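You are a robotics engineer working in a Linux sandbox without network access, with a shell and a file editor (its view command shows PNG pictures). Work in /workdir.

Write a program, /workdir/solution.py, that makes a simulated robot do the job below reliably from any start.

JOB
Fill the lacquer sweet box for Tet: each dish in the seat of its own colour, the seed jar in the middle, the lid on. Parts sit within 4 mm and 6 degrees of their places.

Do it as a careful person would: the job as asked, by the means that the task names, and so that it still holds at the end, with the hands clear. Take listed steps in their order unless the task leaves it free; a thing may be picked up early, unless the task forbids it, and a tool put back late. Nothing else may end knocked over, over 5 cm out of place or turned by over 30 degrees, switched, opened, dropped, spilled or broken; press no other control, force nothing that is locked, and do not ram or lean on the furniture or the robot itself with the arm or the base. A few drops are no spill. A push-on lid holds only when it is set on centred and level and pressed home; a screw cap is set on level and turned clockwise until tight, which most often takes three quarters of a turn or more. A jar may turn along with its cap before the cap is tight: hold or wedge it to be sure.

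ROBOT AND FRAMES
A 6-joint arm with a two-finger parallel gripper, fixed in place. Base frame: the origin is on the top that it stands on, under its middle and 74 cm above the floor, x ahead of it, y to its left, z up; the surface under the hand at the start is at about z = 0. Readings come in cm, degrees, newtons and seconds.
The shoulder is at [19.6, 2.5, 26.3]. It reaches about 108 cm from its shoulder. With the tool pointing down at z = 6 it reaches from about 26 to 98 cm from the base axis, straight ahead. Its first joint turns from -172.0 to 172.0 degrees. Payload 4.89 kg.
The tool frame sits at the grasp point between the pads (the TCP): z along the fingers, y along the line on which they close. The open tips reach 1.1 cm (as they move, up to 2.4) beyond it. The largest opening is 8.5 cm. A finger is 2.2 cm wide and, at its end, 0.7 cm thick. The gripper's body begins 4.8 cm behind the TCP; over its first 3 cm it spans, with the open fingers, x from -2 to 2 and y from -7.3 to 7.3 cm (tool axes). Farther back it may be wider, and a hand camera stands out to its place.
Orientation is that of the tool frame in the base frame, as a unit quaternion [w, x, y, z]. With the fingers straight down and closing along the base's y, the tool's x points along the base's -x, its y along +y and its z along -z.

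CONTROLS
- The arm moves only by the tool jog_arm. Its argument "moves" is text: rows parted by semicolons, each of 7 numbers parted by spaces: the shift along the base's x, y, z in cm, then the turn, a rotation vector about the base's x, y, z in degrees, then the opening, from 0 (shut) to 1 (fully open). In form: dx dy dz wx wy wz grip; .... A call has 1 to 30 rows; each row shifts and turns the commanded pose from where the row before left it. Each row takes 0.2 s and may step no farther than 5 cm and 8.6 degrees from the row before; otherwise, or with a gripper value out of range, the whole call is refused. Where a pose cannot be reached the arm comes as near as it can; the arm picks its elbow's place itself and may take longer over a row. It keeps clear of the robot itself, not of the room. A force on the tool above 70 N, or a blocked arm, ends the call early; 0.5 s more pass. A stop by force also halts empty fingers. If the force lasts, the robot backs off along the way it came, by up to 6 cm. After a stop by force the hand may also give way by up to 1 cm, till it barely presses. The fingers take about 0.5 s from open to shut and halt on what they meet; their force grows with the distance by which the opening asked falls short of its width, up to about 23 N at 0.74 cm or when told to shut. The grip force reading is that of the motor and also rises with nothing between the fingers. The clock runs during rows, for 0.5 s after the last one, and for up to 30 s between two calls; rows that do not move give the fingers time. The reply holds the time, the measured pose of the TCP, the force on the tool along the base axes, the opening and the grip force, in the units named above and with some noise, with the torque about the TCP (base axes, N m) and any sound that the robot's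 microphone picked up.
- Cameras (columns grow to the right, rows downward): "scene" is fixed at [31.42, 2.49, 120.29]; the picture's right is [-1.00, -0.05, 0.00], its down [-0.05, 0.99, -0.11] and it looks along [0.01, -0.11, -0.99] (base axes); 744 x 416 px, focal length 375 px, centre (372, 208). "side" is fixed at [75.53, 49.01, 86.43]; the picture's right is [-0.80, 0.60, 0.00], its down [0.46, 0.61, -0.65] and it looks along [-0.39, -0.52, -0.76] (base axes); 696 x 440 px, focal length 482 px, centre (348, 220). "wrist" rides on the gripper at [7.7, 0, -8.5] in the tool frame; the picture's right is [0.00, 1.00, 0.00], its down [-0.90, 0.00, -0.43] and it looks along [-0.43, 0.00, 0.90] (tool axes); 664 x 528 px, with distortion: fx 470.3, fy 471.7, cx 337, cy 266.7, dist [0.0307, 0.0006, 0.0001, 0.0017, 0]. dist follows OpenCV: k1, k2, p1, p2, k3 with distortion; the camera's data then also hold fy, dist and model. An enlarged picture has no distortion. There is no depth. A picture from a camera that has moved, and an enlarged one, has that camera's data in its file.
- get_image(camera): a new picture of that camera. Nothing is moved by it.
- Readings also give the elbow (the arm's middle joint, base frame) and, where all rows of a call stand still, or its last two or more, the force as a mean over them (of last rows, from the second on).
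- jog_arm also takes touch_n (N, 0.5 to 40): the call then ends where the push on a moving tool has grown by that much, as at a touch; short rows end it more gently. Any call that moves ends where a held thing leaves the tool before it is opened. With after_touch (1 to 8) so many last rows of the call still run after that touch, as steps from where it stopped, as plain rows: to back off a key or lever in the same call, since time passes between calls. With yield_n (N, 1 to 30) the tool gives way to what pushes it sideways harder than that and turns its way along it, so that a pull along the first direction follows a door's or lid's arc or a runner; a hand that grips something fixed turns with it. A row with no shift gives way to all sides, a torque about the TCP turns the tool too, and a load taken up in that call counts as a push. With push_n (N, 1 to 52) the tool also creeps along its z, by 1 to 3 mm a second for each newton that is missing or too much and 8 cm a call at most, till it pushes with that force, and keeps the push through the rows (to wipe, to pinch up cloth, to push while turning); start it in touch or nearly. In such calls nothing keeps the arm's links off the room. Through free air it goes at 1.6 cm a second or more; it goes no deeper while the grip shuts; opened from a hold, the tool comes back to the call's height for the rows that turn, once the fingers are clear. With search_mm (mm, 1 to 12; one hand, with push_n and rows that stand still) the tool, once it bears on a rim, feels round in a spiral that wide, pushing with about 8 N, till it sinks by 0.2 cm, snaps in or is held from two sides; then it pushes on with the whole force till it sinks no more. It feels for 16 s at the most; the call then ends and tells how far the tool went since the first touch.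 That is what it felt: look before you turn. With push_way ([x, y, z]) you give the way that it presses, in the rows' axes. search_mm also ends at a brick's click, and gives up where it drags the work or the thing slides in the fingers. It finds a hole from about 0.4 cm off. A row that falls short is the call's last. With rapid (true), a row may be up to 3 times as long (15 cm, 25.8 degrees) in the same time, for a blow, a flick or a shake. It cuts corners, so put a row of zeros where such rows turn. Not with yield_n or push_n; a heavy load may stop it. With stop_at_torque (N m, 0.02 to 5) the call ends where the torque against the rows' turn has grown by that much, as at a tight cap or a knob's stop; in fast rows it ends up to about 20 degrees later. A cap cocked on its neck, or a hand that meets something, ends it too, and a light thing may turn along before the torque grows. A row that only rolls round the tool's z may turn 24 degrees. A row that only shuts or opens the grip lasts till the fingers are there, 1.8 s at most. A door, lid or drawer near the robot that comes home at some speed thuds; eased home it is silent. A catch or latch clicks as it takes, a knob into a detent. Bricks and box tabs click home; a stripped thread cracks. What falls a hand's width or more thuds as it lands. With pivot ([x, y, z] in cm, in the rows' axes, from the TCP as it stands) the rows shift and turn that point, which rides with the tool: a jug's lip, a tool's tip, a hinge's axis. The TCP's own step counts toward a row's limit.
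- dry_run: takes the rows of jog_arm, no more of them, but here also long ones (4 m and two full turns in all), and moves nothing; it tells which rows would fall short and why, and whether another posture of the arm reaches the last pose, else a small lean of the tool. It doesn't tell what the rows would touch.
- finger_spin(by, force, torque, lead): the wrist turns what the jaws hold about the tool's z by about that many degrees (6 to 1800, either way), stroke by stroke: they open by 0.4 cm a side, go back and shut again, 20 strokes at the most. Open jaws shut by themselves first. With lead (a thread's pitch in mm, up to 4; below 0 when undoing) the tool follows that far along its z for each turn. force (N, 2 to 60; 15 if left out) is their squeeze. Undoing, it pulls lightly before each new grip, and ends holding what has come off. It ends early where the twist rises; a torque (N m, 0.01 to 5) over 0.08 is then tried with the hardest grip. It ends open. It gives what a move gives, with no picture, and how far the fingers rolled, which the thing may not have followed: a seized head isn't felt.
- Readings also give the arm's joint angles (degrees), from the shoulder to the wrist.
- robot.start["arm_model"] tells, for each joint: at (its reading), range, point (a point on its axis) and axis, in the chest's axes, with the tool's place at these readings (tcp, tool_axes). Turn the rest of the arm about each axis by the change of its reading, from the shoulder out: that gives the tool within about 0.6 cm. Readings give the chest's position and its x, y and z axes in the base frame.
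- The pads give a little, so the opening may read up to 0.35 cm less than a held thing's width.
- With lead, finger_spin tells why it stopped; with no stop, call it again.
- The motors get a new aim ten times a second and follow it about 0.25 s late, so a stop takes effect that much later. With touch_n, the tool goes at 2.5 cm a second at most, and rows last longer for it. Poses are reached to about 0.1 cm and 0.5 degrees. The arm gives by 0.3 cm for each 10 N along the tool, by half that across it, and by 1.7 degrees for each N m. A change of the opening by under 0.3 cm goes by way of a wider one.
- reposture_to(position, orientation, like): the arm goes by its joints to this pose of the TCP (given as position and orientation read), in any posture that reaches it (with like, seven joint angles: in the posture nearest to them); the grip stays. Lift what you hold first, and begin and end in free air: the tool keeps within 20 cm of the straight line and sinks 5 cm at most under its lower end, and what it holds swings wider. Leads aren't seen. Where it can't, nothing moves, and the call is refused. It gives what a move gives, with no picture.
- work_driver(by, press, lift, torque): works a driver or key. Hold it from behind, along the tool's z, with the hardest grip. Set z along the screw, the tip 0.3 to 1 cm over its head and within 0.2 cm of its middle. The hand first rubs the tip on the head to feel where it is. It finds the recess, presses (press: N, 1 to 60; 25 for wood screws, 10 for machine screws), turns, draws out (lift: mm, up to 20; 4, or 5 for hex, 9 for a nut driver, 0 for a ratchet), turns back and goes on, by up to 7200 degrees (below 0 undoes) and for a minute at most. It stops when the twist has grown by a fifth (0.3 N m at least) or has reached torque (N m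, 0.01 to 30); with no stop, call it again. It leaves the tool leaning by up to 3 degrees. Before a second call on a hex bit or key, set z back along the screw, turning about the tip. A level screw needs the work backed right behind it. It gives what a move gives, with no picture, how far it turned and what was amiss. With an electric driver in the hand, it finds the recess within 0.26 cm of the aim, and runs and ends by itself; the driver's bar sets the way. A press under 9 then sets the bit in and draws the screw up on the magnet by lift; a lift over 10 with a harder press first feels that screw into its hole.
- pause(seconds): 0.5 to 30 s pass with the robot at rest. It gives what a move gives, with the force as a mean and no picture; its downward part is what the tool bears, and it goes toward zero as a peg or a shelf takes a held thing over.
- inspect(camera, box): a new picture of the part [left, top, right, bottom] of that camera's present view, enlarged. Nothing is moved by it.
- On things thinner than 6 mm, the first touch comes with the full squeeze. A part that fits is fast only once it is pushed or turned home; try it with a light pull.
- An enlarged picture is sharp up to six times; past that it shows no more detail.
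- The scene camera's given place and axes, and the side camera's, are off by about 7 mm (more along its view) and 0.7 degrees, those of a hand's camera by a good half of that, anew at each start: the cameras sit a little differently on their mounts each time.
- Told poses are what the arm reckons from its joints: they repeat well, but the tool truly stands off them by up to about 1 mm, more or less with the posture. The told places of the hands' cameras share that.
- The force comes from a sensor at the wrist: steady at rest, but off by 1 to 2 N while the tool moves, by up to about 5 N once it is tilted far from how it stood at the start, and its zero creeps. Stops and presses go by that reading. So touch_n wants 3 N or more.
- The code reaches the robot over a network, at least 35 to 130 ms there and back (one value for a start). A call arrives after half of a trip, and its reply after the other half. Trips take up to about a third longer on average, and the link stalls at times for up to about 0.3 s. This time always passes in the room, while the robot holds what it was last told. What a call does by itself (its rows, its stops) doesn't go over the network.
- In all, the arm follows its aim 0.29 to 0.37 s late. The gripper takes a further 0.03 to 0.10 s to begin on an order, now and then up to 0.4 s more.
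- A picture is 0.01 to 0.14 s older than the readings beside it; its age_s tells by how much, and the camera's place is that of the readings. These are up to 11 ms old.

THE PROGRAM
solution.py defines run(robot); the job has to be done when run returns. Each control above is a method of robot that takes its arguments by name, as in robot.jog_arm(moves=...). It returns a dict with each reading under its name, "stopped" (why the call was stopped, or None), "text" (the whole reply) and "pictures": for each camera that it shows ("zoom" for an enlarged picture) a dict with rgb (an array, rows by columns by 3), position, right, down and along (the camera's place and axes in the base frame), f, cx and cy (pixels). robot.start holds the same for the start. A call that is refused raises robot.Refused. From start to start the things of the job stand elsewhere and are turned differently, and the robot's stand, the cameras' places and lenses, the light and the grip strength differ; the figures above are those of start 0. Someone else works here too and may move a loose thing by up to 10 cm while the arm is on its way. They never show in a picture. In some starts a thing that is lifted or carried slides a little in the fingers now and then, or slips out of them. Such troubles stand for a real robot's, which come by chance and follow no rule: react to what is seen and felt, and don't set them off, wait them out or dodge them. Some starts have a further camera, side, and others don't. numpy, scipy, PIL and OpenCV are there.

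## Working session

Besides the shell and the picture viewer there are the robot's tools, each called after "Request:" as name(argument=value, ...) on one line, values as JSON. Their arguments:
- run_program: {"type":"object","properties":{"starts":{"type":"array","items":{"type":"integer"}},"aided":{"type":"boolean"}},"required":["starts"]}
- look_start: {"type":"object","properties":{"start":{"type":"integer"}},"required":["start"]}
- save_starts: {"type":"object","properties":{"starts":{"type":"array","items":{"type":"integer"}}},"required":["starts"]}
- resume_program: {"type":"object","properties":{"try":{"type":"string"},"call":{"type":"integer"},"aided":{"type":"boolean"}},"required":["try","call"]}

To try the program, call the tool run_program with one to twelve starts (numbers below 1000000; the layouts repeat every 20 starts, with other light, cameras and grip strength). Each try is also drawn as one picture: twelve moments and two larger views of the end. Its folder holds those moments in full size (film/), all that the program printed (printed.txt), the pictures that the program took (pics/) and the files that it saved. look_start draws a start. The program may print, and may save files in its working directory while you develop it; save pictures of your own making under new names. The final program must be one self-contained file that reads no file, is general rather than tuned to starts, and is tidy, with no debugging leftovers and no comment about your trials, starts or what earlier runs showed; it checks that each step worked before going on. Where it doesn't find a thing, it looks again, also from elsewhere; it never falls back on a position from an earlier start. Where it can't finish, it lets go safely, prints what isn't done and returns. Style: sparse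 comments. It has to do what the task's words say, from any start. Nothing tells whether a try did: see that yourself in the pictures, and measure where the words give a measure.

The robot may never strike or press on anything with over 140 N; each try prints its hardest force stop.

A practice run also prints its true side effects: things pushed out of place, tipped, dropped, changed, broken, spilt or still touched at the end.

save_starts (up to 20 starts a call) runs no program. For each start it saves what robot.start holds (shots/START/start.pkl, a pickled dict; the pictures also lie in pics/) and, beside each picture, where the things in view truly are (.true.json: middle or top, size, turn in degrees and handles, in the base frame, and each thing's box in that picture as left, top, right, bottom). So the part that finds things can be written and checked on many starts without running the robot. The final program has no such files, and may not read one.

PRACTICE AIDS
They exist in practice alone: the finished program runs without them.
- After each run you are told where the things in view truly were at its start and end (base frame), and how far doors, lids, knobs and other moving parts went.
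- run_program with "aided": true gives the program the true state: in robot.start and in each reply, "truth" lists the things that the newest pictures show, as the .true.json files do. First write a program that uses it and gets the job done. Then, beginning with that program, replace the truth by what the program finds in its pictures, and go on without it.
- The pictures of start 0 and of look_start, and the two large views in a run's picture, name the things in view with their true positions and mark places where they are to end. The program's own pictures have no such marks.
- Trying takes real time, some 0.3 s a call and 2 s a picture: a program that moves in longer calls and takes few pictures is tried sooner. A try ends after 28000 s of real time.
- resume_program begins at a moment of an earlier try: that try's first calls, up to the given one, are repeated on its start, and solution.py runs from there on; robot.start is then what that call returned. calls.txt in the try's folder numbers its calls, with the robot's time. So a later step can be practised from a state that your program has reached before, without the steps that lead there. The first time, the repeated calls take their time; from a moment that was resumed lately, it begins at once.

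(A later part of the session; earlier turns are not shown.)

Request:
run_program(starts=[0], aided=true)

```text
start 0: the program ran to its end; ended at 113 s after 85 calls; force stops 0; side effects: none; picture: runs/003_start0/film.png
truly, at the start (base frame, cm): lacquer sweet box middle [33.0, -8.0, 1.6], turned 90.0 degrees; blue sweet dish middle [56.5, -59.2, 1.8], turned -116.0 degrees; red sweet dish middle [48.7, -44.9, 1.8], turned -127.0 degrees; white sweet dish middle [52.7, -23.8, 1.8], turned -98.0 degrees; green sweet dish middle [19.8, -32.0, 2.6], turned -14.0 degrees; pink sweet dish middle [17.5, -50.0, 2.6], turned -2.0 degrees; yellow sweet dish middle [32.0, -30.8, 2.6], turned 108.0 degrees; seed jar middle [51.8, 11.6, 2.8], turned 96.0 degrees; lacquer lid middle [31.6, 26.6, 5.4], turned 89.0 degrees; racket charging dock middle [7.0, -64.0, 30.1], turned -180.0 degrees; bamboo board middle [27.5, -40.8, 0.6], turned 85.0 degrees
truly, at the end (base frame, cm): lacquer sweet box middle [33.0, -8.0, 1.6], turned 90.0 degrees; blue sweet dish middle [56.5, -59.2, 1.8], turned -116.0 degrees; red sweet dish middle [48.7, -44.9, 1.8], turned -127.0 degrees; white sweet dish middle [52.7, -23.8, 1.8], turned -98.0 degrees; green sweet dish middle [19.8, -32.0, 2.6], turned -14.0 degrees; pink sweet dish middle [17.5, -50.0, 2.6], turned -2.0 degrees; yellow sweet dish middle [32.0, -30.8, 2.6], turned 108.0 degrees; seed jar middle [51.8, 11.6, 2.8], turned 96.0 degrees; lacquer lid middle [31.6, 26.6, 5.4], turned 89.0 degrees; bamboo board middle [30.4, 23.1, 0.6], turned 89.0 degrees
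lid', 'centre': [31.6, 26.6, 5.4], 'size': [24.0, 20.8, 9.1], 'yaw': 89.0, 'tilt': 0, 'foot_top_z': [0.8, 9.9]}, {'name': 'bamboo board', 'centre': [30.4, 23.1, 0.6], 'size': [33.0, 25.0, 1.2], 'yaw': 89.0, 'tilt': 0, 'foot_top_z': [0.0, 1.2]}], 'pictures': {}}
-35 0 0 0 0 0 1 {'stopped': None, 'text': "would fall short: row 1 (row 1: the arm would meet the robot's body; short by 13.8 cm and 0.0 degrees; no clear posture reaches the last pose from here)", 'would fall short': "row 1 (row 1: the arm would meet the robot's body; short by 13.8 cm and 0.0 degrees; no clear posture reaches the last pose from here)", 'truth': [{'name': 'lacquer sweet box', 'centre': [33.0, -8.0, 1.6], 'size': [24.5, 21.2, 3.2], 'yaw': 90.0, 'tilt': 0, 'foot_top_z': [0.0, 3.2]}, {'name': 'blue sweet dish', 'centre': [56.5, -59.2, 1.8], 'size': [9.7, 5.3, 3.6], 'yaw': -116.0, 'tilt': 0, 'foot_top_z': [0.0, 3.6]}, {'name': 'red sweet dish', 'centre': [48.7, -44.9, 1.8], 'size': [9.7, 5.3, 3.6], 'yaw': -127.0, 'tilt': 0, 'foot_top_z': [0.0, 3.6]}, {'name': 'white sweet dish', 'centre': [52.7, -23.8, 1.8], 'size': [9.7, 5.3, 3.6], 'yaw': -98.0, 'tilt': 0, 'foot_top_z': [0.0, 3.6]}, {'name': 'green sweet dish', 'centre': [19.8, -32.0, 2.6], 'size': [9.7, 5.3, 3.6], 'yaw': -14.0, 'tilt': 0, 'foot_top_z': [0.8, 4.4]}, {'name': 'pink sweet dish', 'centre': [17.5, -50.0, 2.6], 'size': [9.7, 5.3, 3.6], 'yaw': -2.0, 'tilt': 0, 'foot_top_z': [0.8, 4.4]}, {'name': 'yellow sweet dish', 'centre': [32.0, -30.8, 2.6], 'size': [9.7, 5.3, 3.6], 'yaw': 108.0, 'tilt': 0, 'foot_top_z': [0.8, 4.4]}, {'name': 'seed jar', 'centre': [51.8, 11.6, 2.8], 'size': [5.5, 5.5, 5.6], 'yaw': 96.0, 'tilt': 0, 'foot_top_z': [0.0, 5.6]}, {'name': 'lacquer lid', 'centre': [31.6, 26.6, 5.4], 'size': [24.0, 20.8, 9.1], 'yaw': 89.0, 'tilt':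 0, 'foot_top_z': [0.8, 9.9]}, {'name': 'bamboo board', 'centre': [30.4, 23.1, 0.6], 'size': [33.0, 25.0, 1.2], 'yaw': 89.0, 'tilt': 0, 'foot_top_z': [0.0, 1.2]}], 'pictures': {}}
{'stopped': None, 'time': 112.3, 'position': [54.98, -4.99, 4.01], 'orientation': [0.0, 0.0, 1.0, -0.001], 'force': [0.2, 0.2, -0.5], 'mean force': [-0.3, 0.04, -0.19], 'torque': [-0.04, 0.04, 0.0], 'opening': 0.0, 'gripper_force': 17.6, 'joint angles': [-21.6, 28.8, 0.0, 125.7, 154.5, 90.1, -21.5], 'elbow': [25.29, -6.89, 63.6], "joints allow a turn about the tool's z of": [190.0, -150.0], 'chest position': [0.03, 0.01, 26.3], 'chest axes': [[1.0, 0.0, 0.0], [0.0, 1.0, 0.0], [0.0, 0.0, 1.0]], 'pictures': {}}
```

```bash
cd /workdir; sed "s/'truth'.*//" runs/003_start0/printed.txt | grep -v -e chest -e elbow -e torque -e 'joint' | cut -c1-420
```

```text
2.6 [45.01, -30.03, 25.08] [0.0, 0.0, 1.0, 0.0] [0.1, -0.6, -0.3] 8.53 None
5.1 [30.02, -7.93, 21.91] [0.0, 0.0, 1.0, 0.0] [0.0, -0.7, 0.1] 8.53 None
7.0 [32.99, -8.01, 12.02] [0.0, 0.0, 1.0, 0.0] [0.0, -0.5, 0.3] 8.53 None
10.8 [33.03, -11.01, 22.01] [-0.002, -0.707, 0.707, 0.0] [-0.1, -0.4, -0.3] 8.53 None
12.7 [33.01, -8.03, 11.99] [0.001, -0.707, 0.708, -0.001] [-0.1, -0.4, 0.4] 8.53 None
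16.4 [30.03, -8.0, 21.98] [0.002, 0.0, 1.0, -0.001] [0.2, -0.9, -0.5] 8.53 None
18.3 [32.93, -7.95, 11.99] [-0.002, 0.0, 1.0, 0.001] [-0.2, -0.6, -0.3] 8.53 None
22.0 [33.1, -5.03, 21.94] [0.003, 0.705, 0.709, -0.001] [0.0, 0.0, -0.4] 8.53 None
23.9 [32.92, -7.95, 12.05] [-0.002, 0.708, 0.706, 0.001] [-0.1, -0.3, 0.5] 8.53 None
27.2 [35.99, -7.49, 21.84] [0.0, 0.996, 0.086, -0.001] [-0.1, -0.4, -0.3] 8.53 None
29.1 [32.97, -8.01, 12.09] [0.0, 0.996, 0.087, -0.001] [-0.3, -0.3, -0.2] 8.53 None
32.6 [44.97, -14.95, 19.96] [-0.001, 0.706, 0.708, 0.0] [0.1, -0.1, -0.1] 8.53 None
34.6 [52.69, -23.78, 10.01] [-0.001, 0.707, 0.708, 0.0] [-0.8, -0.2, 0.1] 8.53 None
38.3 [52.69, -23.78, 9.99] [-0.001, 0.002, 1.0, 0.0] [-0.1, 0.1, -0.2] 8.53 None
42.0 [52.7, -23.79, 9.96] [-0.002, -0.706, 0.708, 0.001] [-0.4, -0.1, -0.4] 8.53 None
45.7 [50.0, -0.01, 20.06] [0.003, -0.003, 1.0, 0.0] [0.0, -0.7, -0.2] 8.53 None
47.7 [51.85, 11.6, 12.0] [-0.002, 0.002, 1.0, -0.001] [0.0, -0.5, -0.2] 8.53 None
49.6 [43.84, 11.61, 12.02] [0.0, -0.002, 1.0, 0.0] [0.0, -0.4, -0.1] 8.53 None
53.3 [51.74, 11.6, 11.97] [-0.002, -0.706, 0.708, 0.001] [-0.4, -0.3, -0.1] 8.53 None
55.2 [51.76, 3.62, 12.05] [0.002, -0.706, 0.708, -0.002] [-0.2, -0.4, -0.5] 8.53 None
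57.3 [51.81, 11.57, 22.0] [0.001, 0.708, -0.707, -0.001] [-0.6, -0.3, -0.2] 8.53 None
59.9 [31.64, 24.64, 24.98] [0.001, 0.708, -0.707, -0.001] [0.4, -0.3, 0.2] 8.53 None
61.8 [31.59, 20.58, 14.03] [-0.002, 0.708, -0.706, 0.001] [0.2, 0.4, 0.5] 8.53 None
63.7 [31.58, 24.6, 25.02] [0.001, -0.705, 0.71, -0.001] [-0.3, -0.2, -0.2] 8.53 None
67.3 [29.51, 26.62, 24.98] [0.001, -0.004, 1.0, 0.002] [0.7, 0.0, 0.3] 8.53 None
69.2 [25.58, 26.55, 14.04] [-0.001, 0.001, 1.0, 0.0] [-0.1, -0.3, 0.1] 8.53 None
71.1 [29.64, 26.63, 24.98] [-0.001, 0.001, 1.0, 0.0] [0.0, -0.2, -0.4] 8.53 None
74.6 [31.58, 28.61, 24.94] [-0.001, 0.708, 0.706, -0.001] [-0.1, -0.6, 0.0] 8.53 None
76.5 [31.6, 32.54, 14.0] [0.002, 0.708, 0.707, -0.001] [-0.2, -0.2, 0.0] 8.53 None
78.4 [31.57, 28.62, 25.04] [0.002, 0.708, 0.707, -0.001] [-0.3, -0.1, -0.3] 8.53 None
82.0 [55.01, -4.98, 19.95] [-0.002, -0.003, 1.0, 0.002] [-0.5, 0.5, 0.1] 8.53 None
84.0 [54.99, -5.04, 4.04] [0.0, 0.002, 1.0, -0.002] [-0.6, -0.2, 0.3] 8.53 None
86.4 [55.03, -4.99, 1.1] [0.0, 0.0, 1.0, -0.001] [-0.4, -0.8, 1.3] 8.53 stopped in row 2: the force on the tool changed by as much as was asked; the commanded pose now lies on the row's line, as far along as the tool got
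time: 86.4
position: [55.03, -4.99, 1.1]
orientation: [0.0, 0.0, 1.0, -0.001]
force: [-0.4, -0.8, 1.3]
opening: 8.53
gripper_force: 0.6
stopped in row 2: the force on the tool changed by as much as was asked; the commanded pose now lies on the row's line, as far along as the tool got
[55.02, -4.98, 1.1] [-0.4, -0.5, 0.9]
88.9 [55.03, -4.97, 3.95] [0.0, -0.004, 1.0, -0.001] [0.0, -0.1, 0.0] 8.53 None
90.2 [54.95, -4.99, 4.06] [0.0, 0.001, 1.0, -0.001] [-0.2, -0.1, -0.2] 6.8 None
92.4 [54.93, -5.01, 1.71] [-0.001, 0.001, 1.0, 0.003] [-0.7, 1.5, 2.2] 6.85 stopped in row 2: the force on the tool changed by as much as was asked; the commanded pose now lies on the row's line, as far along as the tool got
time: 92.4
position: [54.93, -5.01, 1.71]
orientation: [-0.001, 0.001, 1.0, 0.003]
force: [-0.7, 1.5, 2.2]
opening: 6.85
gripper_force: 0.3
stopped in row 2: the force on the tool changed by as much as was asked; the commanded pose now lies on the row's line, as far along as the tool got
[54.93, -5.02, 1.72] [-0.6, 1.0, 2.1]
94.9 [55.08, -4.99, 3.94] [-0.001, 0.0, 1.0, -0.001] [0.0, -0.1, 0.2] 6.8 None
96.2 [54.97, -5.01, 4.02] [-0.001, 0.0, 1.0, -0.001] [0.0, -0.3, 0.0] 5.52 None
98.3 [55.04, -5.02, 1.99] [0.0, 0.0, 1.0, -0.001] [-0.5, -0.7, 1.3] 5.52 stopped in row 2: the force on the tool changed by as much as was asked; the commanded pose now lies on the row's line, as far along as the tool got
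time: 98.3
position: [55.04, -5.02, 1.99]
orientation: [0.0, 0.0, 1.0, -0.001]
force: [-0.5, -0.7, 1.3]
opening: 5.52
gripper_force: 0.1
stopped in row 2: the force on the tool changed by as much as was asked; the commanded pose now lies on the row's line, as far along as the tool got
[55.04, -5.01, 1.99] [0.0, -0.7, 1.1]
100.8 [54.94, -5.01, 3.98] [0.0, 0.0, 1.0, 0.003] [-0.3, 0.0, -0.2] 5.52 None
102.2 [55.05, -4.98, 3.99] [0.0, 0.0, 1.0, -0.001] [-0.5, 0.2, 0.1] 3.4 None
104.0 [55.01, -5.02, 2.34] [0.0, 0.0, 1.0, -0.001] [-0.4, -0.2, 1.0] 3.4 stopped in row 1: the force on the tool changed by as much as was asked; the commanded pose now lies on the row's line, as far along as the tool got
time: 104.0
position: [55.01, -5.02, 2.34]
orientation: [0.0, 0.0, 1.0, -0.001]
force: [-0.4, -0.2, 1.0]
opening: 3.4
gripper_force: 0.1
stopped in row 1: the force on the tool changed by as much as was asked; the commanded pose now lies on the row's line, as far along as the tool got
[55.0, -5.01, 2.34] [-0.2, -0.3, 0.5]
106.5 [54.96, -4.98, 3.97] [0.0, 0.0, 1.0, -0.001] [-0.3, 0.0, 0.0] 3.44 None
107.9 [55.08, -4.98, 3.93] [0.0, 0.0, 1.0, -0.001] [-0.2, -0.1, -0.1] 0.0 None
109.8 [54.98, -5.03, 2.39] [0.0, 0.0, 1.0, 0.003] [-0.1, 0.1, 0.8] 0.0 stopped in row 1: the force on the tool changed by as much as was asked; the commanded pose now lies on the row's line, as far along as the tool got
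time: 109.8
position: [54.98, -5.03, 2.39]
orientation: [0.0, 0.0, 1.0, 0.003]
force: [-0.1, 0.1, 0.8]
opening: 0.0
gripper_force: 17.3
stopped in row 1: the force on the tool changed by as much as was asked; the commanded pose now lies on the row's line, as far along as the tool got
[54.98, -5.03, 2.39] [0.0, 0.3, 0.4]
112.3 [54.98, -4.99, 4.01] [0.0, 0.0, 1.0, -0.001] [0.2, 0.2, -0.5] 0.0 None
20 0 0 0 0 0 1 {'stopped': None, 'text': 'every row is in reach', 'every row is in reach': '', 
-35 0 0 0 0 0 1 {'stopped': None, 'text': "would fall short: row 1 (row 1: the arm would meet the robot's body; short by 13.8 cm and 0.0 degrees; no clear posture reaches the last pose from here)", 'would fall short': "row 1 (row 1: the arm would meet the robot's body; short by 13.8 cm and 0.0 degrees; no clear posture reaches the last pose from here)", 
```

```bash
cd /workdir; grep -a -e '^50 0' -e '^46 0' -e '^0 0 0' runs/003_start0/printed.txt | sed "s/'truth'.*//" | cut -c1-520; tail -c 6000 runs/003_start0/printed.txt | sed "s/'truth'.*//" | cut -c1-300 | head; ls runs/003_start0; python3 - <<'E'
import pickle,numpy as np
from scipy.spatial.transform import Rotation as Rot
L=pickle.load(open('/workdir/runs/003_start0/log.pkl','rb'))
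print([ (k,type(v)) for k,v in L[0].items()], L[0]['pictures']['wrist'].keys())
for r in L[:4]:
    p=r['pictures']['wrist']; print({k:v for k,v in p.items() if k!='rgb'})
E
```

```text
50 0 0 0 0 0 1 {'stopped': None, 'text': 'would fall short: row 1 (row 1: joint 3 at its end (1 is at the shoulder); short by 6.4 cm and 0.0 degrees; no clear posture reaches the last pose from here)', 'would fall short': 'row 1 (row 1: joint 3 at its end (1 is at the shoulder); short by 6.4 cm and 0.0 degrees; no clear posture reaches the last pose from here)', 
46 0 0 0 0 0 1 {'stopped': None, 'text': 'would fall short: row 1 (row 1: joint 3 at its end (1 is at the shoulder); short by 2.4 cm and 0.0 degrees; no clear posture reaches the last pose from here; it does with the tool turned by [0.0, -30.0, 0.0] degrees about the base axes)', 'would fall short': 'row 1 (row 1: joint 3 at its end (1 is at the shoulder); short by 2.4 cm and 0.0 degrees; no clear posture reaches the last pose from here; it does with the tool turned by [0.0, -30.0, 0.0] degrees about the base axes)
0 0 0 0 0 200 1 {'stopped': None, 'text': 'would fall short: row 1 (row 1: joint 6 at its end (1 is at the shoulder); short by 0.1 cm and 46.0 degrees; another posture of the arm reaches the last pose)', 'would fall short': 'row 1 (row 1: joint 6 at its end (1 is at the shoulder); short by 0.1 cm and 46.0 degrees; another posture of the arm reaches the last pose)', 
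0 0 0 0 0 100 1;0 0 0 0 0 100 1 {'stopped': None, 'text': 'would fall short: row 2 (row 2: joint 6 at its end (1 is at the shoulder); short by 0.1 cm and 46.0 degrees; another posture of the arm reaches the last pose)', 'would fall short': 'row 2 (row 2: joint 6 at its end (1 is at the shoulder); short by 0.1 cm and 46.0 degrees; another posture of the arm reaches the last pose)', 
me': 'lacquer lid', 'centre': [31.6, 26.6, 5.4], 'size': [24.0, 20.8, 9.1], 'yaw': 89.0, 'tilt': 0, 'foot_top_z': [0.8, 9.9]}, {'name': 'bamboo board', 'centre': [30.4, 23.1, 0.6], 'size': [33.0, 25.0, 1.2], 'yaw': 89.0, 'tilt': 0, 'foot_top_z': [0.0, 1.2]}], 'pictures': {}}
0 0 0 0 0 200 1 {'stopped': None, 'text': 'would fall short: row 1 (row 1: joint 6 at its end (1 is at the shoulder); short by 0.1 cm and 46.0 degrees; another posture of the arm reaches the last pose)', 'would fall short': 'row 1 (row 1: joint 6 at its end (1 is at the shoulder); short by 0.1 cm an
0 0 0 0 0 100 1;0 0 0 0 0 100 1 {'stopped': None, 'text': 'would fall short: row 2 (row 2: joint 6 at its end (1 is at the shoulder); short by 0.1 cm and 46.0 degrees; another posture of the arm reaches the last pose)', 'would fall short': 'row 2 (row 2: joint 6 at its end (1 is at the shoulder); sh
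-35 0 0 0 0 0 1 {'stopped': None, 'text': "would fall short: row 1 (row 1: the arm would meet the robot's body; short by 13.8 cm and 0.0 degrees; no clear posture reaches the last pose from here)", 'would fall short': "row 1 (row 1: the arm would meet the robot's body; short by 13.8 cm and 0.0 degre
{'stopped': None, 'time': 112.3, 'position': [54.98, -4.99, 4.01], 'orientation': [0.0, 0.0, 1.0, -0.001], 'force': [0.2, 0.2, -0.5], 'mean force': [-0.3, 0.04, -0.19], 'torque': [-0.04, 0.04, 0.0], 'opening': 0.0, 'gripper_force': 17.6, 'joint angles': [-21.6, 28.8, 0.0, 125.7, 154.5, 90.1, -21.5],
calls.txt
film
film.png
log.pkl
pics
printed.txt
solution.py
[('stopped', <class 'NoneType'>), ('text', <class 'str'>), ('taken', <class 'str'>), ('truth', <class 'list'>), ('pictures', <class 'dict'>), ('tag', <class 'str'>)] dict_keys(['position', 'right', 'down', 'along', 'f', 'cx', 'cy', 'fy', 'dist', 'model', 'age_s', 'rgb'])
{'position': array([22.45, -8.02, 30.32]), 'right': array([-0.0013,  1.    , -0.0011]), 'down': array([0.9034, 0.0017, 0.4287]), 'along': array([ 4.287e-01, -4.000e-04, -9.034e-01]), 'f': 470.3, 'cx': 337.0, 'cy': 266.7, 'fy': 471.7, 'dist': array([0.0307, 0.0006, 0.0001, 0.0017, 0.    ]), 'model': 'radial', 'age_s': 0.026}
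{'position': array([25.39, -8.11, 20.47]), 'right': array([-9.e-04,  1.e+00, -7.e-04]), 'down': array([0.9033, 0.0011, 0.429 ]), 'along': array([ 4.290e-01, -3.000e-04, -9.033e-01]), 'f': 470.3, 'cx': 337.0, 'cy': 266.7, 'fy': 471.7, 'dist': array([0.0307, 0.0006, 0.0001, 0.0017, 0.    ]), 'model': 'radial', 'age_s': 0.021}
{'position': array([ 33.16, -18.77,  30.46]), 'right': array([-1.0e+00,  3.0e-04,  4.1e-03]), 'down': array([0.002 , 0.9045, 0.4265]), 'along': array([-0.0036,  0.4265, -0.9045]), 'f': 470.3, 'cx': 337.0, 'cy': 266.7, 'fy': 471.7, 'dist': array([0.0307, 0.0006, 0.0001, 0.0017, 0.    ]), 'model': 'radial', 'age_s': 0.026}
{'position': array([ 33.07, -15.8 ,  20.42]), 'right': array([-1.0e+00,  9.0e-04, -1.9e-03]), 'down': array([0.    , 0.9031, 0.4294]), 'along': array([ 0.002 ,  0.4294, -0.9031]), 'f': 470.3, 'cx': 337.0, 'cy': 266.7, 'fy': 471.7, 'dist': array([0.0307, 0.0006, 0.0001, 0.0017, 0.    ]), 'model': 'radial', 'age_s': 0.031}
```

```bash
cd /workdir; python3 - <<'E'
import pickle,numpy as np,re,json
from scipy.spatial.transform import Rotation as Rot
np.set_printoptions(precision=3,suppress=True,linewidth=200)
L=pickle.load(open('/workdir/runs/003_start0/log.pkl','rb'))
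poses=[]
for l in open('runs/003_start0/printed.txt'):
    m=re.match(r'[\d.]+ (\[.*?\]) (\[.*?\])',l)
    if m: poses.append((np.array(json.loads(m[1])),np.array(json.loads(m[2]))))
for r in L:
    p=r['pictures']['wrist']; Rc=np.array([p['right'],p['down'],p['along']]).T
    best=None
    for t,q in poses:
        R=Rot.from_quat([*q[1:],q[0]]).as_matrix(); d=R.T@(p['position']-t)
        e=np.linalg.norm(d-[7.7,0,-8.5])+10*np.linalg.norm(R.T@p['along']-[-.43,0,.9])
        if best is None or e<best[0]: best=(e,d,R.T@p['along'],R.T@p['right'],t,np.degrees(np.arctan2(-R[1,0],-R[0,0])))
    print(r['tag'],*best[1:5],round(best[5]))
for s in range(20):
    d=pickle.load(open(f'shots/{s}/start.pkl','rb'));p=d['pictures']['wrist'];q=d['orientation']
    R=Rot.from_quat([*q[1:],q[0]]).as_matrix()
    print(s,R.T@(p['position']-d['position']),R.T@p['along'],R.T@p['right'],p['fy'],p['cx'],p['cy'],p['dist'],np.array(d['arm_model']['tcp'])+[0,0,26.3]-d['position'],d['chest position'])
E
```

```text
box [ 7.57 -0.09 -8.41] [-0.429 -0.     0.903] [0.001 1.    0.001] [30.02 -7.93 21.91] 0
box [ 7.6  -0.1  -8.45] [-0.429 -0.     0.903] [0.001 1.    0.001] [32.99 -8.01 12.02] 0
box [ 7.784 -0.106 -8.428] [-0.429  0.001  0.903] [-0.     1.    -0.001] [ 33.03 -11.01  22.01] 90
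box [ 7.77  -0.095 -8.43 ] [-0.429  0.001  0.903] [ 0.001  1.    -0.001] [33.01 -8.03 11.99] 90
box [ 7.596 -0.117 -8.42 ] [-0.429 -0.     0.903] [0.001 1.    0.001] [30.03 -8.   21.98] 0
box [ 7.62 -0.07 -8.41] [-0.425  0.001  0.905] [ 0.001  1.    -0.001] [32.99 -8.01 12.02] 0
box [ 7.602  0.077 -8.403] [-0.431 -0.     0.902] [0.001 1.    0.001] [33.1  -5.03 21.94] -90
box [ 7.596  0.097 -8.408] [-0.43   0.     0.903] [0.003 1.    0.001] [32.92 -7.95 12.05] -90
box [ 7.77   0.105 -8.436] [-0.431  0.001  0.902] [0.002 1.    0.   ] [35.99 -7.49 21.84] -170
box [ 7.731  0.113 -8.405] [-0.431 -0.     0.902] [0. 1. 0.] [32.97 -8.01 12.09] -170
dish [ 7.602  0.079 -8.419] [-0.431 -0.     0.902] [0.001 1.    0.001] [ 52.69 -23.78  10.01] -90
dish [ 7.567 -0.09  -8.435] [-0.43  -0.001  0.903] [-0.001  1.     0.   ] [ 52.69 -23.78   9.99] 0
dish [ 7.792 -0.096 -8.419] [-0.43   0.001  0.903] [ 0.002  1.    -0.   ] [ 52.7  -23.79   9.96] 90
jar [ 7.613 -0.097 -8.409] [-0.43  -0.     0.903] [-0.  1. -0.] [51.85 11.6  12.  ] 0
jar [ 7.59 -0.1  -8.41] [-0.429 -0.001  0.904] [0.001 1.    0.001] [43.84 11.61 12.02] 0
jar [ 7.772 -0.096 -8.409] [-0.43   0.001  0.903] [ 0.001  1.    -0.001] [51.74 11.6  11.97] 90
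jar [ 7.78 -0.09 -8.42] [-0.43   0.001  0.903] [ 0.001  1.    -0.001] [51.76  3.62 12.05] 90
lid [ 7.78  -0.115 -8.42 ] [-0.43   0.002  0.903] [ 0.002  1.    -0.001] [31.64 24.64 24.98] 90
lid [ 7.778 -0.094 -8.421] [-0.429  0.001  0.903] [-0.     1.    -0.001] [31.59 20.58 14.03] 90
lid [ 7.594 -0.065 -8.446] [-0.43  -0.002  0.903] [-0.     1.     0.002] [29.51 26.62 24.98] 0
lid [ 7.587 -0.095 -8.445] [-0.429 -0.     0.903] [0.001 1.    0.001] [25.58 26.55 14.04] 0
lid [ 7.58   0.105 -8.43 ] [-0.431 -0.001  0.902] [0.002 1.    0.002] [31.58 28.61 24.94] -90
lid [ 7.574  0.111 -8.472] [-0.43  -0.     0.903] [0.001 1.    0.001] [31.6  32.54 14.  ] -90
tips [ 7.661 -0.046 -8.5  ] [-0.43  -0.007  0.903] [-0.01   1.     0.003] [55.03 -4.97  3.95] 0
tips [ 7.69  -0.036 -8.53 ] [-0.429 -0.004  0.903] [-0.008  1.     0.   ] [55.03 -4.97  3.95] 0
tips [ 7.687 -0.107 -8.494] [-0.43  -0.001  0.903] [0.    1.    0.001] [55.08 -4.99  3.94] 0
tips [ 7.657 -0.087 -8.455] [-0.431 -0.001  0.902] [-0.     1.     0.001] [55.08 -4.99  3.94] 0
tips [ 7.627 -0.087 -8.435] [-0.431 -0.001  0.902] [-0.     1.     0.001] [55.08 -4.99  3.94] 0
0 [ 7.56 -0.08 -8.43] [-0.429 -0.001  0.903] [0.001 1.    0.001] 471.7 337.0 266.7 [0.031 0.001 0.    0.002 0.   ] [0.01 0.01 0.01] [0.03, 0.01, 26.3]
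1 [ 7.9   0.11 -8.36] [-0.432  0.     0.902] [0. 1. 0.] 471.7 337.0 266.7 [0.031 0.001 0.    0.002 0.   ] [ 0.   -0.01  0.02] [-0.0, 0.01, 26.31]
2 [ 7.683  0.149 -8.396] [-0.43   0.001  0.903] [ 0.     1.    -0.001] 471.7 337.0 266.7 [0.031 0.001 0.    0.002 0.   ] [-0.01 -0.01  0.  ] [0.0, 0.01, 26.3]
3 [ 7.58 -0.11 -8.4 ] [-0.43  -0.     0.903] [-0.001  1.    -0.   ] 471.7 337.0 266.7 [0.031 0.001 0.    0.002 0.   ] [ 0.   -0.02  0.  ] [-0.01, 0.01, 26.31]
4 [ 7.563  0.075 -8.425] [-0.43  -0.     0.903] [0.001 1.    0.001] 471.7 337.0 266.7 [0.031 0.001 0.    0.002 0.   ] [0.01 0.01 0.01] [0.01, 0.0, 26.29]
5 [ 7.75 -0.12 -8.41] [-0.432 -0.002  0.902] [-0.     1.     0.002] 471.7 337.0 266.7 [0.031 0.001 0.    0.002 0.   ] [ 0.   -0.01  0.  ] [-0.01, -0.0, 26.3]
6 [ 7.65  0.16 -8.43] [-0.429 -0.     0.903] [-0.001  1.    -0.   ] 471.7 337.0 266.7 [0.031 0.001 0.    0.002 0.   ] [0.01 0.   0.02] [-0.01, 0.02, 26.32]
7 [ 7.75  0.2  -8.42] [-0.431  0.001  0.902] [ 0.     1.    -0.001] 471.7 337.0 266.7 [0.031 0.001 0.    0.002 0.   ] [-0.01  0.01  0.01] [-0.0, -0.01, 26.3]
8 [ 7.67 -0.19 -8.42] [-0.429 -0.001  0.903] [0.    1.    0.002] 471.7 337.0 266.7 [0.031 0.001 0.    0.002 0.   ] [ 0.   -0.02  0.01] [-0.01, 0.02, 26.3]
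9 [ 7.543 -0.065 -8.415] [-0.429 -0.001  0.903] [0.002 1.    0.001] 471.7 337.0 266.7 [0.031 0.001 0.    0.002 0.   ] [-0.01 -0.01 -0.01] [-0.01, -0.01, 26.32]
10 [ 7.837 -0.112 -8.404] [-0.431  0.     0.903] [-0.     1.    -0.001] 471.7 337.0 266.7 [0.031 0.001 0.    0.002 0.   ] [0.   0.01 0.03] [-0.02, 0.02, 26.29]
11 [ 7.61  0.2  -8.41] [-0.431 -0.001  0.902] [0.    1.    0.001] 471.7 337.0 266.7 [0.031 0.001 0.    0.002 0.   ] [0.01 0.   0.  ] [0.0, 0.01, 26.3]
12 [ 7.77  0.14 -8.42] [-0.433 -0.     0.901] [0.001 1.    0.001] 471.7 337.0 266.7 [0.031 0.001 0.    0.002 0.   ] [0.   0.   0.01] [-0.0, -0.0, 26.29]
13 [ 7.616 -0.124 -8.425] [-0.431 -0.     0.902] [0.002 1.    0.001] 471.7 337.0 266.7 [0.031 0.001 0.    0.002 0.   ] [-0.01  0.01  0.02] [0.0, 0.0, 26.31]
14 [ 7.743  0.15  -8.396] [-0.432 -0.001  0.902] [-0.002  1.     0.001] 471.7 337.0 266.7 [0.031 0.001 0.    0.002 0.   ] [0.   0.01 0.  ] [0.0, 0.0, 26.3]
15 [ 7.52  -0.005 -8.4  ] [-0.43   0.     0.903] [0.002 1.    0.001] 471.7 337.0 266.7 [0.031 0.001 0.    0.002 0.   ] [-0.02  0.01 -0.01] [0.0, 0.01, 26.31]
16 [ 7.68   0.165 -8.4  ] [-0.431 -0.001  0.902] [-0.001  1.     0.001] 471.7 337.0 266.7 [0.031 0.001 0.    0.002 0.   ] [ 0.01  0.   -0.01] [0.0, -0.01, 26.28]
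17 [ 7.51   0.093 -8.42 ] [-0.431  0.     0.902] [-0.001  1.    -0.001] 471.7 337.0 266.7 [0.031 0.001 0.    0.002 0.   ] [0.01 0.01 0.02] [0.01, -0.02, 26.29]
18 [ 7.61 -0.13 -8.42] [-0.429 -0.001  0.903] [0.001 1.    0.002] 471.7 337.0 266.7 [0.031 0.001 0.    0.002 0.   ] [ 0.01  0.   -0.01] [-0.01, 0.01, 26.31]
19 [ 7.62 -0.11 -8.43] [-0.428 -0.     0.904] [0.001 1.    0.001] 471.7 337.0 266.7 [0.031 0.001 0.    0.002 0.   ] [-0.01  0.01  0.  ] [-0.02, -0.01, 26.31]
```

```bash
cd /workdir; cat > dev0.py <<'E'
import pickle,numpy as np,cv2
from scipy.spatial.transform import Rotation as Rot
np.set_printoptions(precision=3,suppress=True,linewidth=200)
def proj(p,X,dR=np.eye(3),dt=np.zeros(3)):
    R=np.array([p['right'],p['down'],p['along']]).T
    c=((X-p['position'])@R-dt)@dR
    x=c[...,0]/c[...,2];y=c[...,1]/c[...,2]
    if 'dist' in p:
        k1,k2,p1,p2,k3=p['dist'];r=x*x+y*y;s=1+k1*r+k2*r*r
        x,y=x*s+2*p1*x*y+p2*(r+2*x*x),y*s+p1*(r+2*y*y)+2*p2*x*y
    return np.stack([x*p['f']+p['cx'],y*p.get('fy',p['f'])+p['cy']],-1)
def rect(p,c,z,half,res):
    g=np.arange(-half,half+1e-6,res)
    X=np.stack([*np.meshgrid(c[0]+g,c[1]-g),np.full((len(g),)*2,z)],-1)
    uv=proj(p,X).astype(np.float32)
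    return cv2.remap(p['rgb'][:,:,::-1].copy(),uv[...,0]-.5,uv[...,1]-.5,cv2.INTER_CUBIC)
E
python3 - <<'E'
from dev0 import *
L=pickle.load(open('/workdir/runs/003_start0/log.pkl','rb'))
ims=[]
for i,z in ((0,3.2),(0,1.0),(8,3.2),(8,1.0)):
    im=rect(L[i]['pictures']['wrist'],(33,-8),z,13,.04)
    for k in range(0,651,25):
        cv2.line(im,(k,320),(k,330),(255,255,0),1);cv2.line(im,(320,k),(330,k),(255,255,0),1)
    ims.append(im)
cv2.imwrite('pics/t.png',np.vstack([np.hstack(ims[:2]),np.hstack(ims[2:])]))
E
```

```text
(no output)
```

View /workdir/pics/t.png

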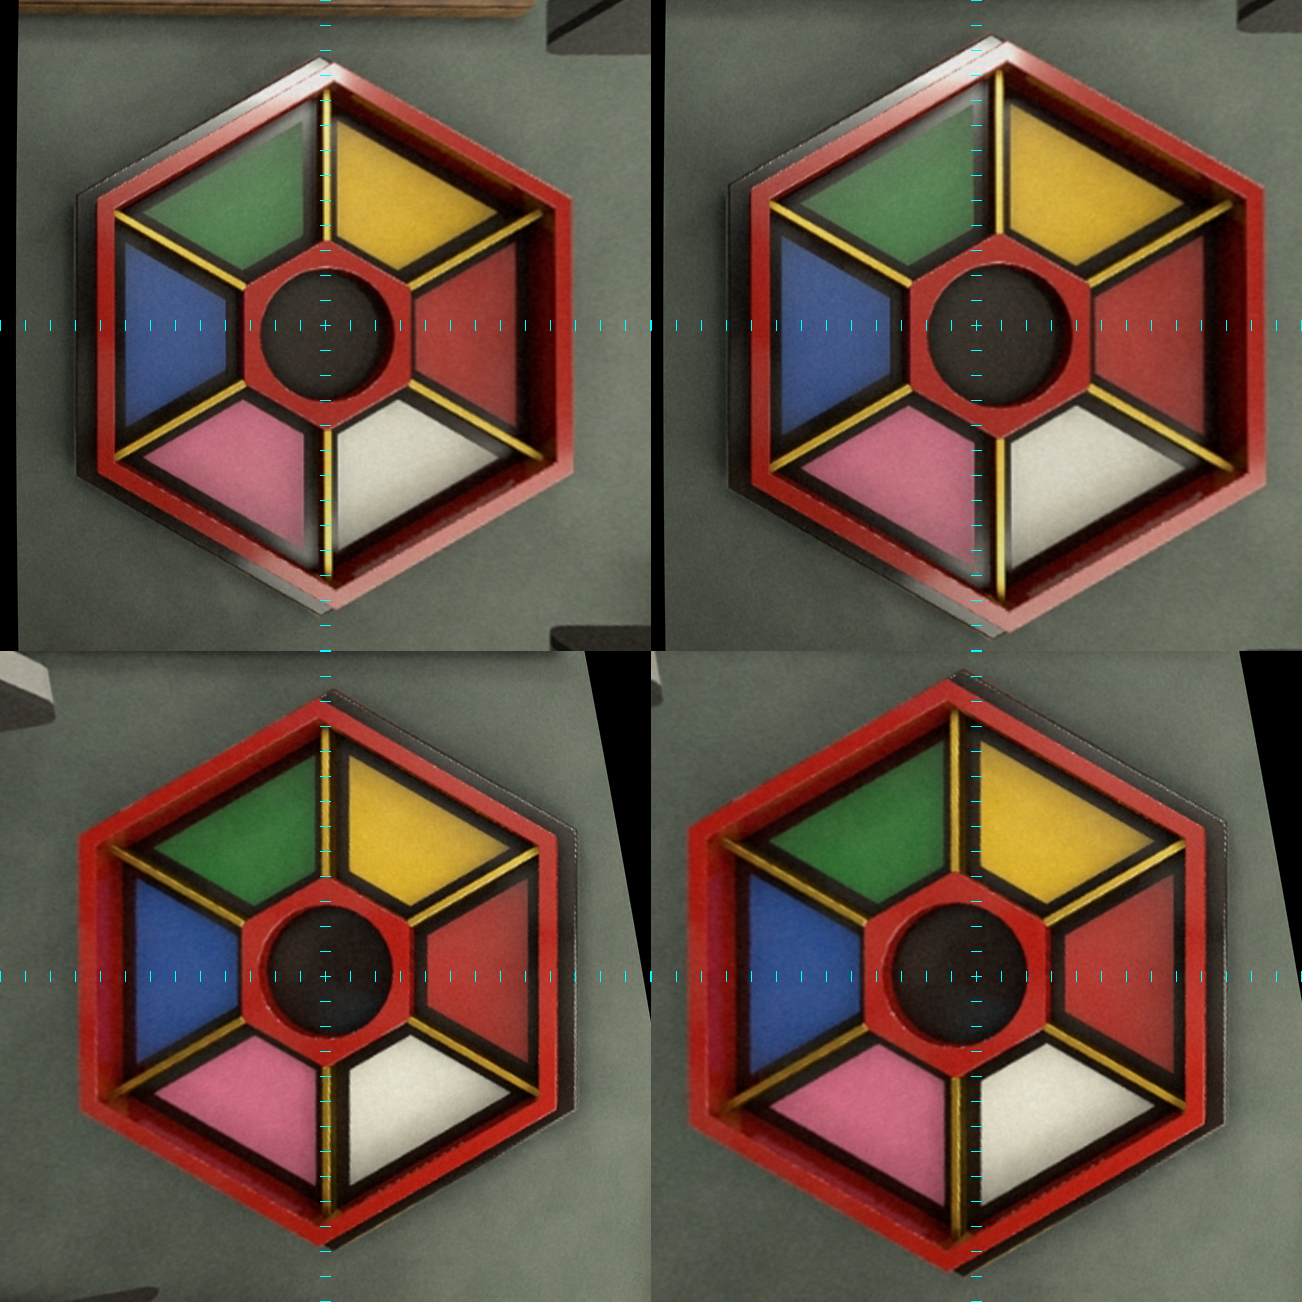

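```bash
cd /workdir; cat > devfit.py <<'E'
from dev0 import *
from scipy.optimize import least_squares
from scipy.ndimage import map_coordinates
def rz(a): return Rot.from_euler('z',a,degrees=True).as_matrix()
def seg(a,b,n,m=.12):
    a,b=np.array(a,float),np.array(b,float);t=np.linspace(m,1-m,n)[:,None]
    return a+(b-a)*t,np.tile((b-a)/np.linalg.norm(b-a),(n,1))
def poly(V,z,n):
    V=[(*v,z) for v in V];S=[seg(V[i],V[(i+1)%len(V)],n) for i in range(len(V))]
    return np.vstack([s[0] for s in S]),np.vstack([s[1] for s in S])
def hexa(ap): return [ap/np.cos(np.pi/6)*np.array([np.cos(a),np.sin(a)]) for a in np.radians(np.arange(30,390,60))]
def circ(r,z,n,c=(0,0)):
    a=np.arange(n)*2*np.pi/n
    return np.c_[c[0]+r*np.cos(a),c[1]+r*np.sin(a),np.full(n,z)],np.c_[-np.sin(a),np.cos(a),0*a]
def trap(a,b,gap):
    h=lambda x:x*np.tan(np.pi/6)-gap/np.cos(np.pi/6)
    return [(a,-h(a)),(b,-h(b)),(b,h(b)),(a,h(a))]
def measure(p,X,T,w,dR,dt,reach,sig=0.7):
    # outward normal = tangent x z
    O=np.cross(T,[0,0,1.])
    u=proj(p,X,dR,dt);t=proj(p,X+.01*T,dR,dt)-u;t/=np.linalg.norm(t,axis=1)[:,None]
    n=np.c_[t[:,1],-t[:,0]];n*=np.sign(((proj(p,X+.01*O,dR,dt)-u)*n).sum(1))[:,None]
    s=np.arange(-reach-1,reach+1.01,.25)
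    G=u[:,None,None]+n[:,None,None]*s[None,:,None,None]+t[:,None,None]*np.arange(-2,3)[None,None,:,None]
    im=cv2.GaussianBlur(p['rgb'].astype(np.float32),(0,0),sig)
    V=np.stack([map_coordinates(im[...,c],[G[...,1]-.5,G[...,0]-.5],order=1,mode='nearest') for c in range(3)],-1).mean(2)
    D=V[:,:-4]-V[:,4:]
    g=(D*w[:,None]).sum(-1); g=np.where(np.abs(w).sum(1)[:,None]==0,np.linalg.norm(D,axis=-1),g)
    s=s[2:-2];k=g.argmax(1);ok=(k>0)&(k<len(s)-1);k=np.clip(k,1,len(s)-2);i=np.arange(len(k))
    a,b,c=g[i,k-1],g[i,k],g[i,k+1];off=s[k]+.25*np.clip(.5*(a-c)/(a-2*b+c-1e-9),-1,1)
    H,W=im.shape[:2]
    ok&=(b>5)&(u[:,0]>8)&(u[:,0]<W-8)&(u[:,1]>8)&(u[:,1]<H-8)&~((u[:,1]>345)&((u[:,0]<185)|(u[:,0]>475)))
    return u+n*off[:,None],n,ok
def fit(pics,model,par,free,reaches,draw=None):
    par=dict(par)
    def geo(par):
        parts=model(par);R=rz(par['yaw']);
        X=np.vstack([q[0] for q in parts])@R.T+[par['x'],par['y'],par['z']];T=np.vstack([q[1] for q in parts])@R.T
        w=np.vstack([np.tile(q[2],(len(q[0]),1)) for q in parts]).astype(float);id=np.concatenate([[q[3]]*len(q[0]) for q in parts])
        return X,T,w,id,Rot.from_rotvec([par['rx'],par['ry'],par['rz']],degrees=True).as_matrix(),np.array([par['tx'],par['ty'],par['tz']])
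    for it,reach in enumerate(reaches):
        X,T,w,id,dR,dt=geo(par)
        M=[measure(p,X,T,w,dR,dt,reach) for p in pics]
        fr=free[0] if it<3 else free[0]+free[1]
        def res(v):
            q=dict(par);q.update(zip(fr,v));X,T,w,id,dR,dt=geo(q)
            return np.concatenate([((proj(p,X,dR,dt)-m[0])*m[1]).sum(1)[m[2]] for p,m in zip(pics,M)])
        s=least_squares(res,[par[k] for k in fr],loss='cauchy',f_scale=max(.3,reach/8),max_nfev=25)
        par.update(zip(fr,s.x))
    r=res(s.x);ids=np.concatenate([id[m[2]] for m in M])
    for k in np.unique(ids): print(k,(ids==k).sum(),'med %.2f mad %.2f'%(np.median(r[ids==k]),np.median(np.abs(r[ids==k]))))
    k=0
    for m in M: n=m[2].sum();print('%.2f'%np.median(np.abs(r[k:k+n])),end=' ');k+=n
    print({k:round(float(v),3) for k,v in par.items()})
    if draw:
        X,T,w,id,dR,dt=geo(par);ims=[]
        for p in pics[:4]:
            im=p['rgb'][:,:,::-1].copy()
            for u in proj(p,X,dR,dt): cv2.circle(im,tuple(np.round((u-.5)*16).astype(int)),12,(255,255,0),-1,cv2.LINE_AA,4)
            ims.append(im)
        while len(ims)<4: ims.append(ims[0]*0)
        cv2.imwrite(draw,np.vstack([np.hstack(ims[:2]),np.hstack(ims[2:])]))
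    return par
L=pickle.load(open('/workdir/runs/003_start0/log.pkl','rb'))
P=lambda tag:[r['pictures']['wrist'] for r in L if r['tag']==tag]
RED=(1,-.5,-.5);LUM=(.33,.33,.33);NRED=(-1,.5,.5);NLUM=(-.33,-.33,-.33)
E
cat > f1.py <<'E'
from devfit import *
def box(q):
    o=[(*poly(hexa(q['wo']),q['wz'],12),RED,'wo'),(*poly(hexa(q['wi']),q['wz'],12),NRED,'wi'),(*poly(hexa(q['ho']),q['hz'],5),RED,'ho'),(*circ(q['hr'],q['hz'],30),NRED,'hr')]
    for k in range(6):
        R=rz(60*k);X,T=poly(trap(q['pa'],q['pb'],q['pg']),q['pz'],7);o.append((X@R.T,T@R.T,LUM,'p'))
        R=rz(60*k+30)
        for s in (1,-1):
            X,T=seg((4.2,-s*q['dw'],q['dz']),(9.6,-s*q['dw'],q['dz']),8);o.append((X@R.T,s*T@R.T,LUM,'d'))
    return o
par=dict(x=33.1,y=-8.1,z=0,yaw=0,rx=0,ry=0,rz=0,tx=0,ty=0,tz=0,wo=9.5,wi=8.8,wz=3.2,ho=3.4,hz=2.2,hr=2.7,pa=4.0,pb=8.2,pg=.7,pz=1,dw=.15,dz=2.)
par=fit(P('box'),box,par,(['x','y','yaw','rx','ry','rz','tx','ty','tz'],['z','wo','wi','wz','ho','hz','hr','pa','pb','pg','dw','dz']),[14,8,5,4,3,2,2],'pics/t.png')
E
time python3 f1.py
```

```text
d 960 med -0.01 mad 0.22
ho 277 med -0.01 mad 0.24
hr 262 med 0.02 mad 0.26
p 1551 med -0.01 mad 0.14
wi 530 med -0.00 mad 0.38
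wo 616 med 0.01 mad 0.22
0.19 0.20 0.20 0.18 0.13 0.19 0.28 0.60 0.19 0.17 {'x': 33.068, 'y': -8.104, 'z': 0.78, 'yaw': 0.184, 'rx': 0.227, 'ry': 0.37, 'rz': -0.011, 'tx': 0.112, 'ty': -0.065, 'tz': -0.885, 'wo': 9.707, 'wi': 9.02, 'wz': 2.559, 'ho': 3.504, 'hz': 1.754, 'hr': 2.821, 'pa': 4.093, 'pb': 8.422, 'pg': 0.739, 'pz': 1.0, 'dw': 0.153, 'dz': 1.744}
real	0m3.398s
user	0m5.521s
sys	0m0.104s
```

```bash
cd /workdir; cat >> f1.py <<'E'
par.update(pz=par['pz']+3.2-par['wz'],hz=par['hz']+3.2-par['wz'],dz=par['dz']+3.2-par['wz'],wz=3.2,z=0,tz=-.7)
par=fit(P('box'),box,par,(['x','y','yaw','rx','ry','rz','tx','ty','tz'],['wo','wi','pz','ho','hz','hr','pa','pb','pg','dw','dz']),[5,4,4,3,3,2,2],'pics/t.png')
pickle.dump(par,open('cal0.pkl','wb'))
for p in P('box'):
    q=fit([p],box,par,(['x','y','z','yaw'],[]),[3,2])
E
python3 f1.py | grep -v mad | cut -c1-330 | awk 'NR<=2{print;next}{print substr($0,1,70)}'
```

```text
0.19 0.20 0.20 0.18 0.13 0.19 0.28 0.60 0.19 0.17 {'x': 33.068, 'y': -8.104, 'z': 0.78, 'yaw': 0.184, 'rx': 0.227, 'ry': 0.37, 'rz': -0.011, 'tx': 0.112, 'ty': -0.065, 'tz': -0.885, 'wo': 9.707, 'wi': 9.02, 'wz': 2.559, 'ho': 3.504, 'hz': 1.754, 'hr': 2.821, 'pa': 4.093, 'pb': 8.422, 'pg': 0.739, 'pz': 1.0, 'dw': 0.153, 'dz': 1.
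0.18 0.20 0.20 0.19 0.12 0.19 0.27 0.60 0.19 0.17 {'x': 33.068, 'y': -8.104, 'z': 0.0, 'yaw': 0.178, 'rx': 0.228, 'ry': 0.369, 'rz': -0.005, 'tx': 0.112, 'ty': -0.124, 'tz': -0.76, 'wo': 9.708, 'wi': 9.02, 'wz': 3.2, 'ho': 3.504, 'hz': 2.395, 'hr': 2.821, 'pa': 4.093, 'pb': 8.422, 'pg': 0.739, 'pz': 1.641, 'dw': 0.153, 'dz': 2.3
0.12 {'x': 33.073, 'y': -8.091, 'z': -0.022, 'yaw': 0.196, 'rx': 0.228
0.15 {'x': 33.065, 'y': -8.109, 'z': -0.009, 'yaw': 0.192, 'rx': 0.228
0.14 {'x': 33.051, 'y': -8.11, 'z': 0.001, 'yaw': 0.186, 'rx': 0.228, 
0.15 {'x': 33.077, 'y': -8.104, 'z': -0.004, 'yaw': 0.179, 'rx': 0.228
0.14 {'x': 33.078, 'y': -8.107, 'z': -0.017, 'yaw': 0.174, 'rx': 0.228
0.15 {'x': 33.073, 'y': -8.106, 'z': 0.007, 'yaw': 0.18, 'rx': 0.228, 
0.15 {'x': 33.04, 'y': -8.096, 'z': 0.006, 'yaw': 0.168, 'rx': 0.228, 
0.14 {'x': 33.101, 'y': -8.084, 'z': 0.008, 'yaw': 0.178, 'rx': 0.228,
0.14 {'x': 33.074, 'y': -8.097, 'z': 0.039, 'yaw': 0.193, 'rx': 0.228,
0.15 {'x': 33.065, 'y': -8.109, 'z': -0.001, 'yaw': 0.168, 'rx': 0.228
```

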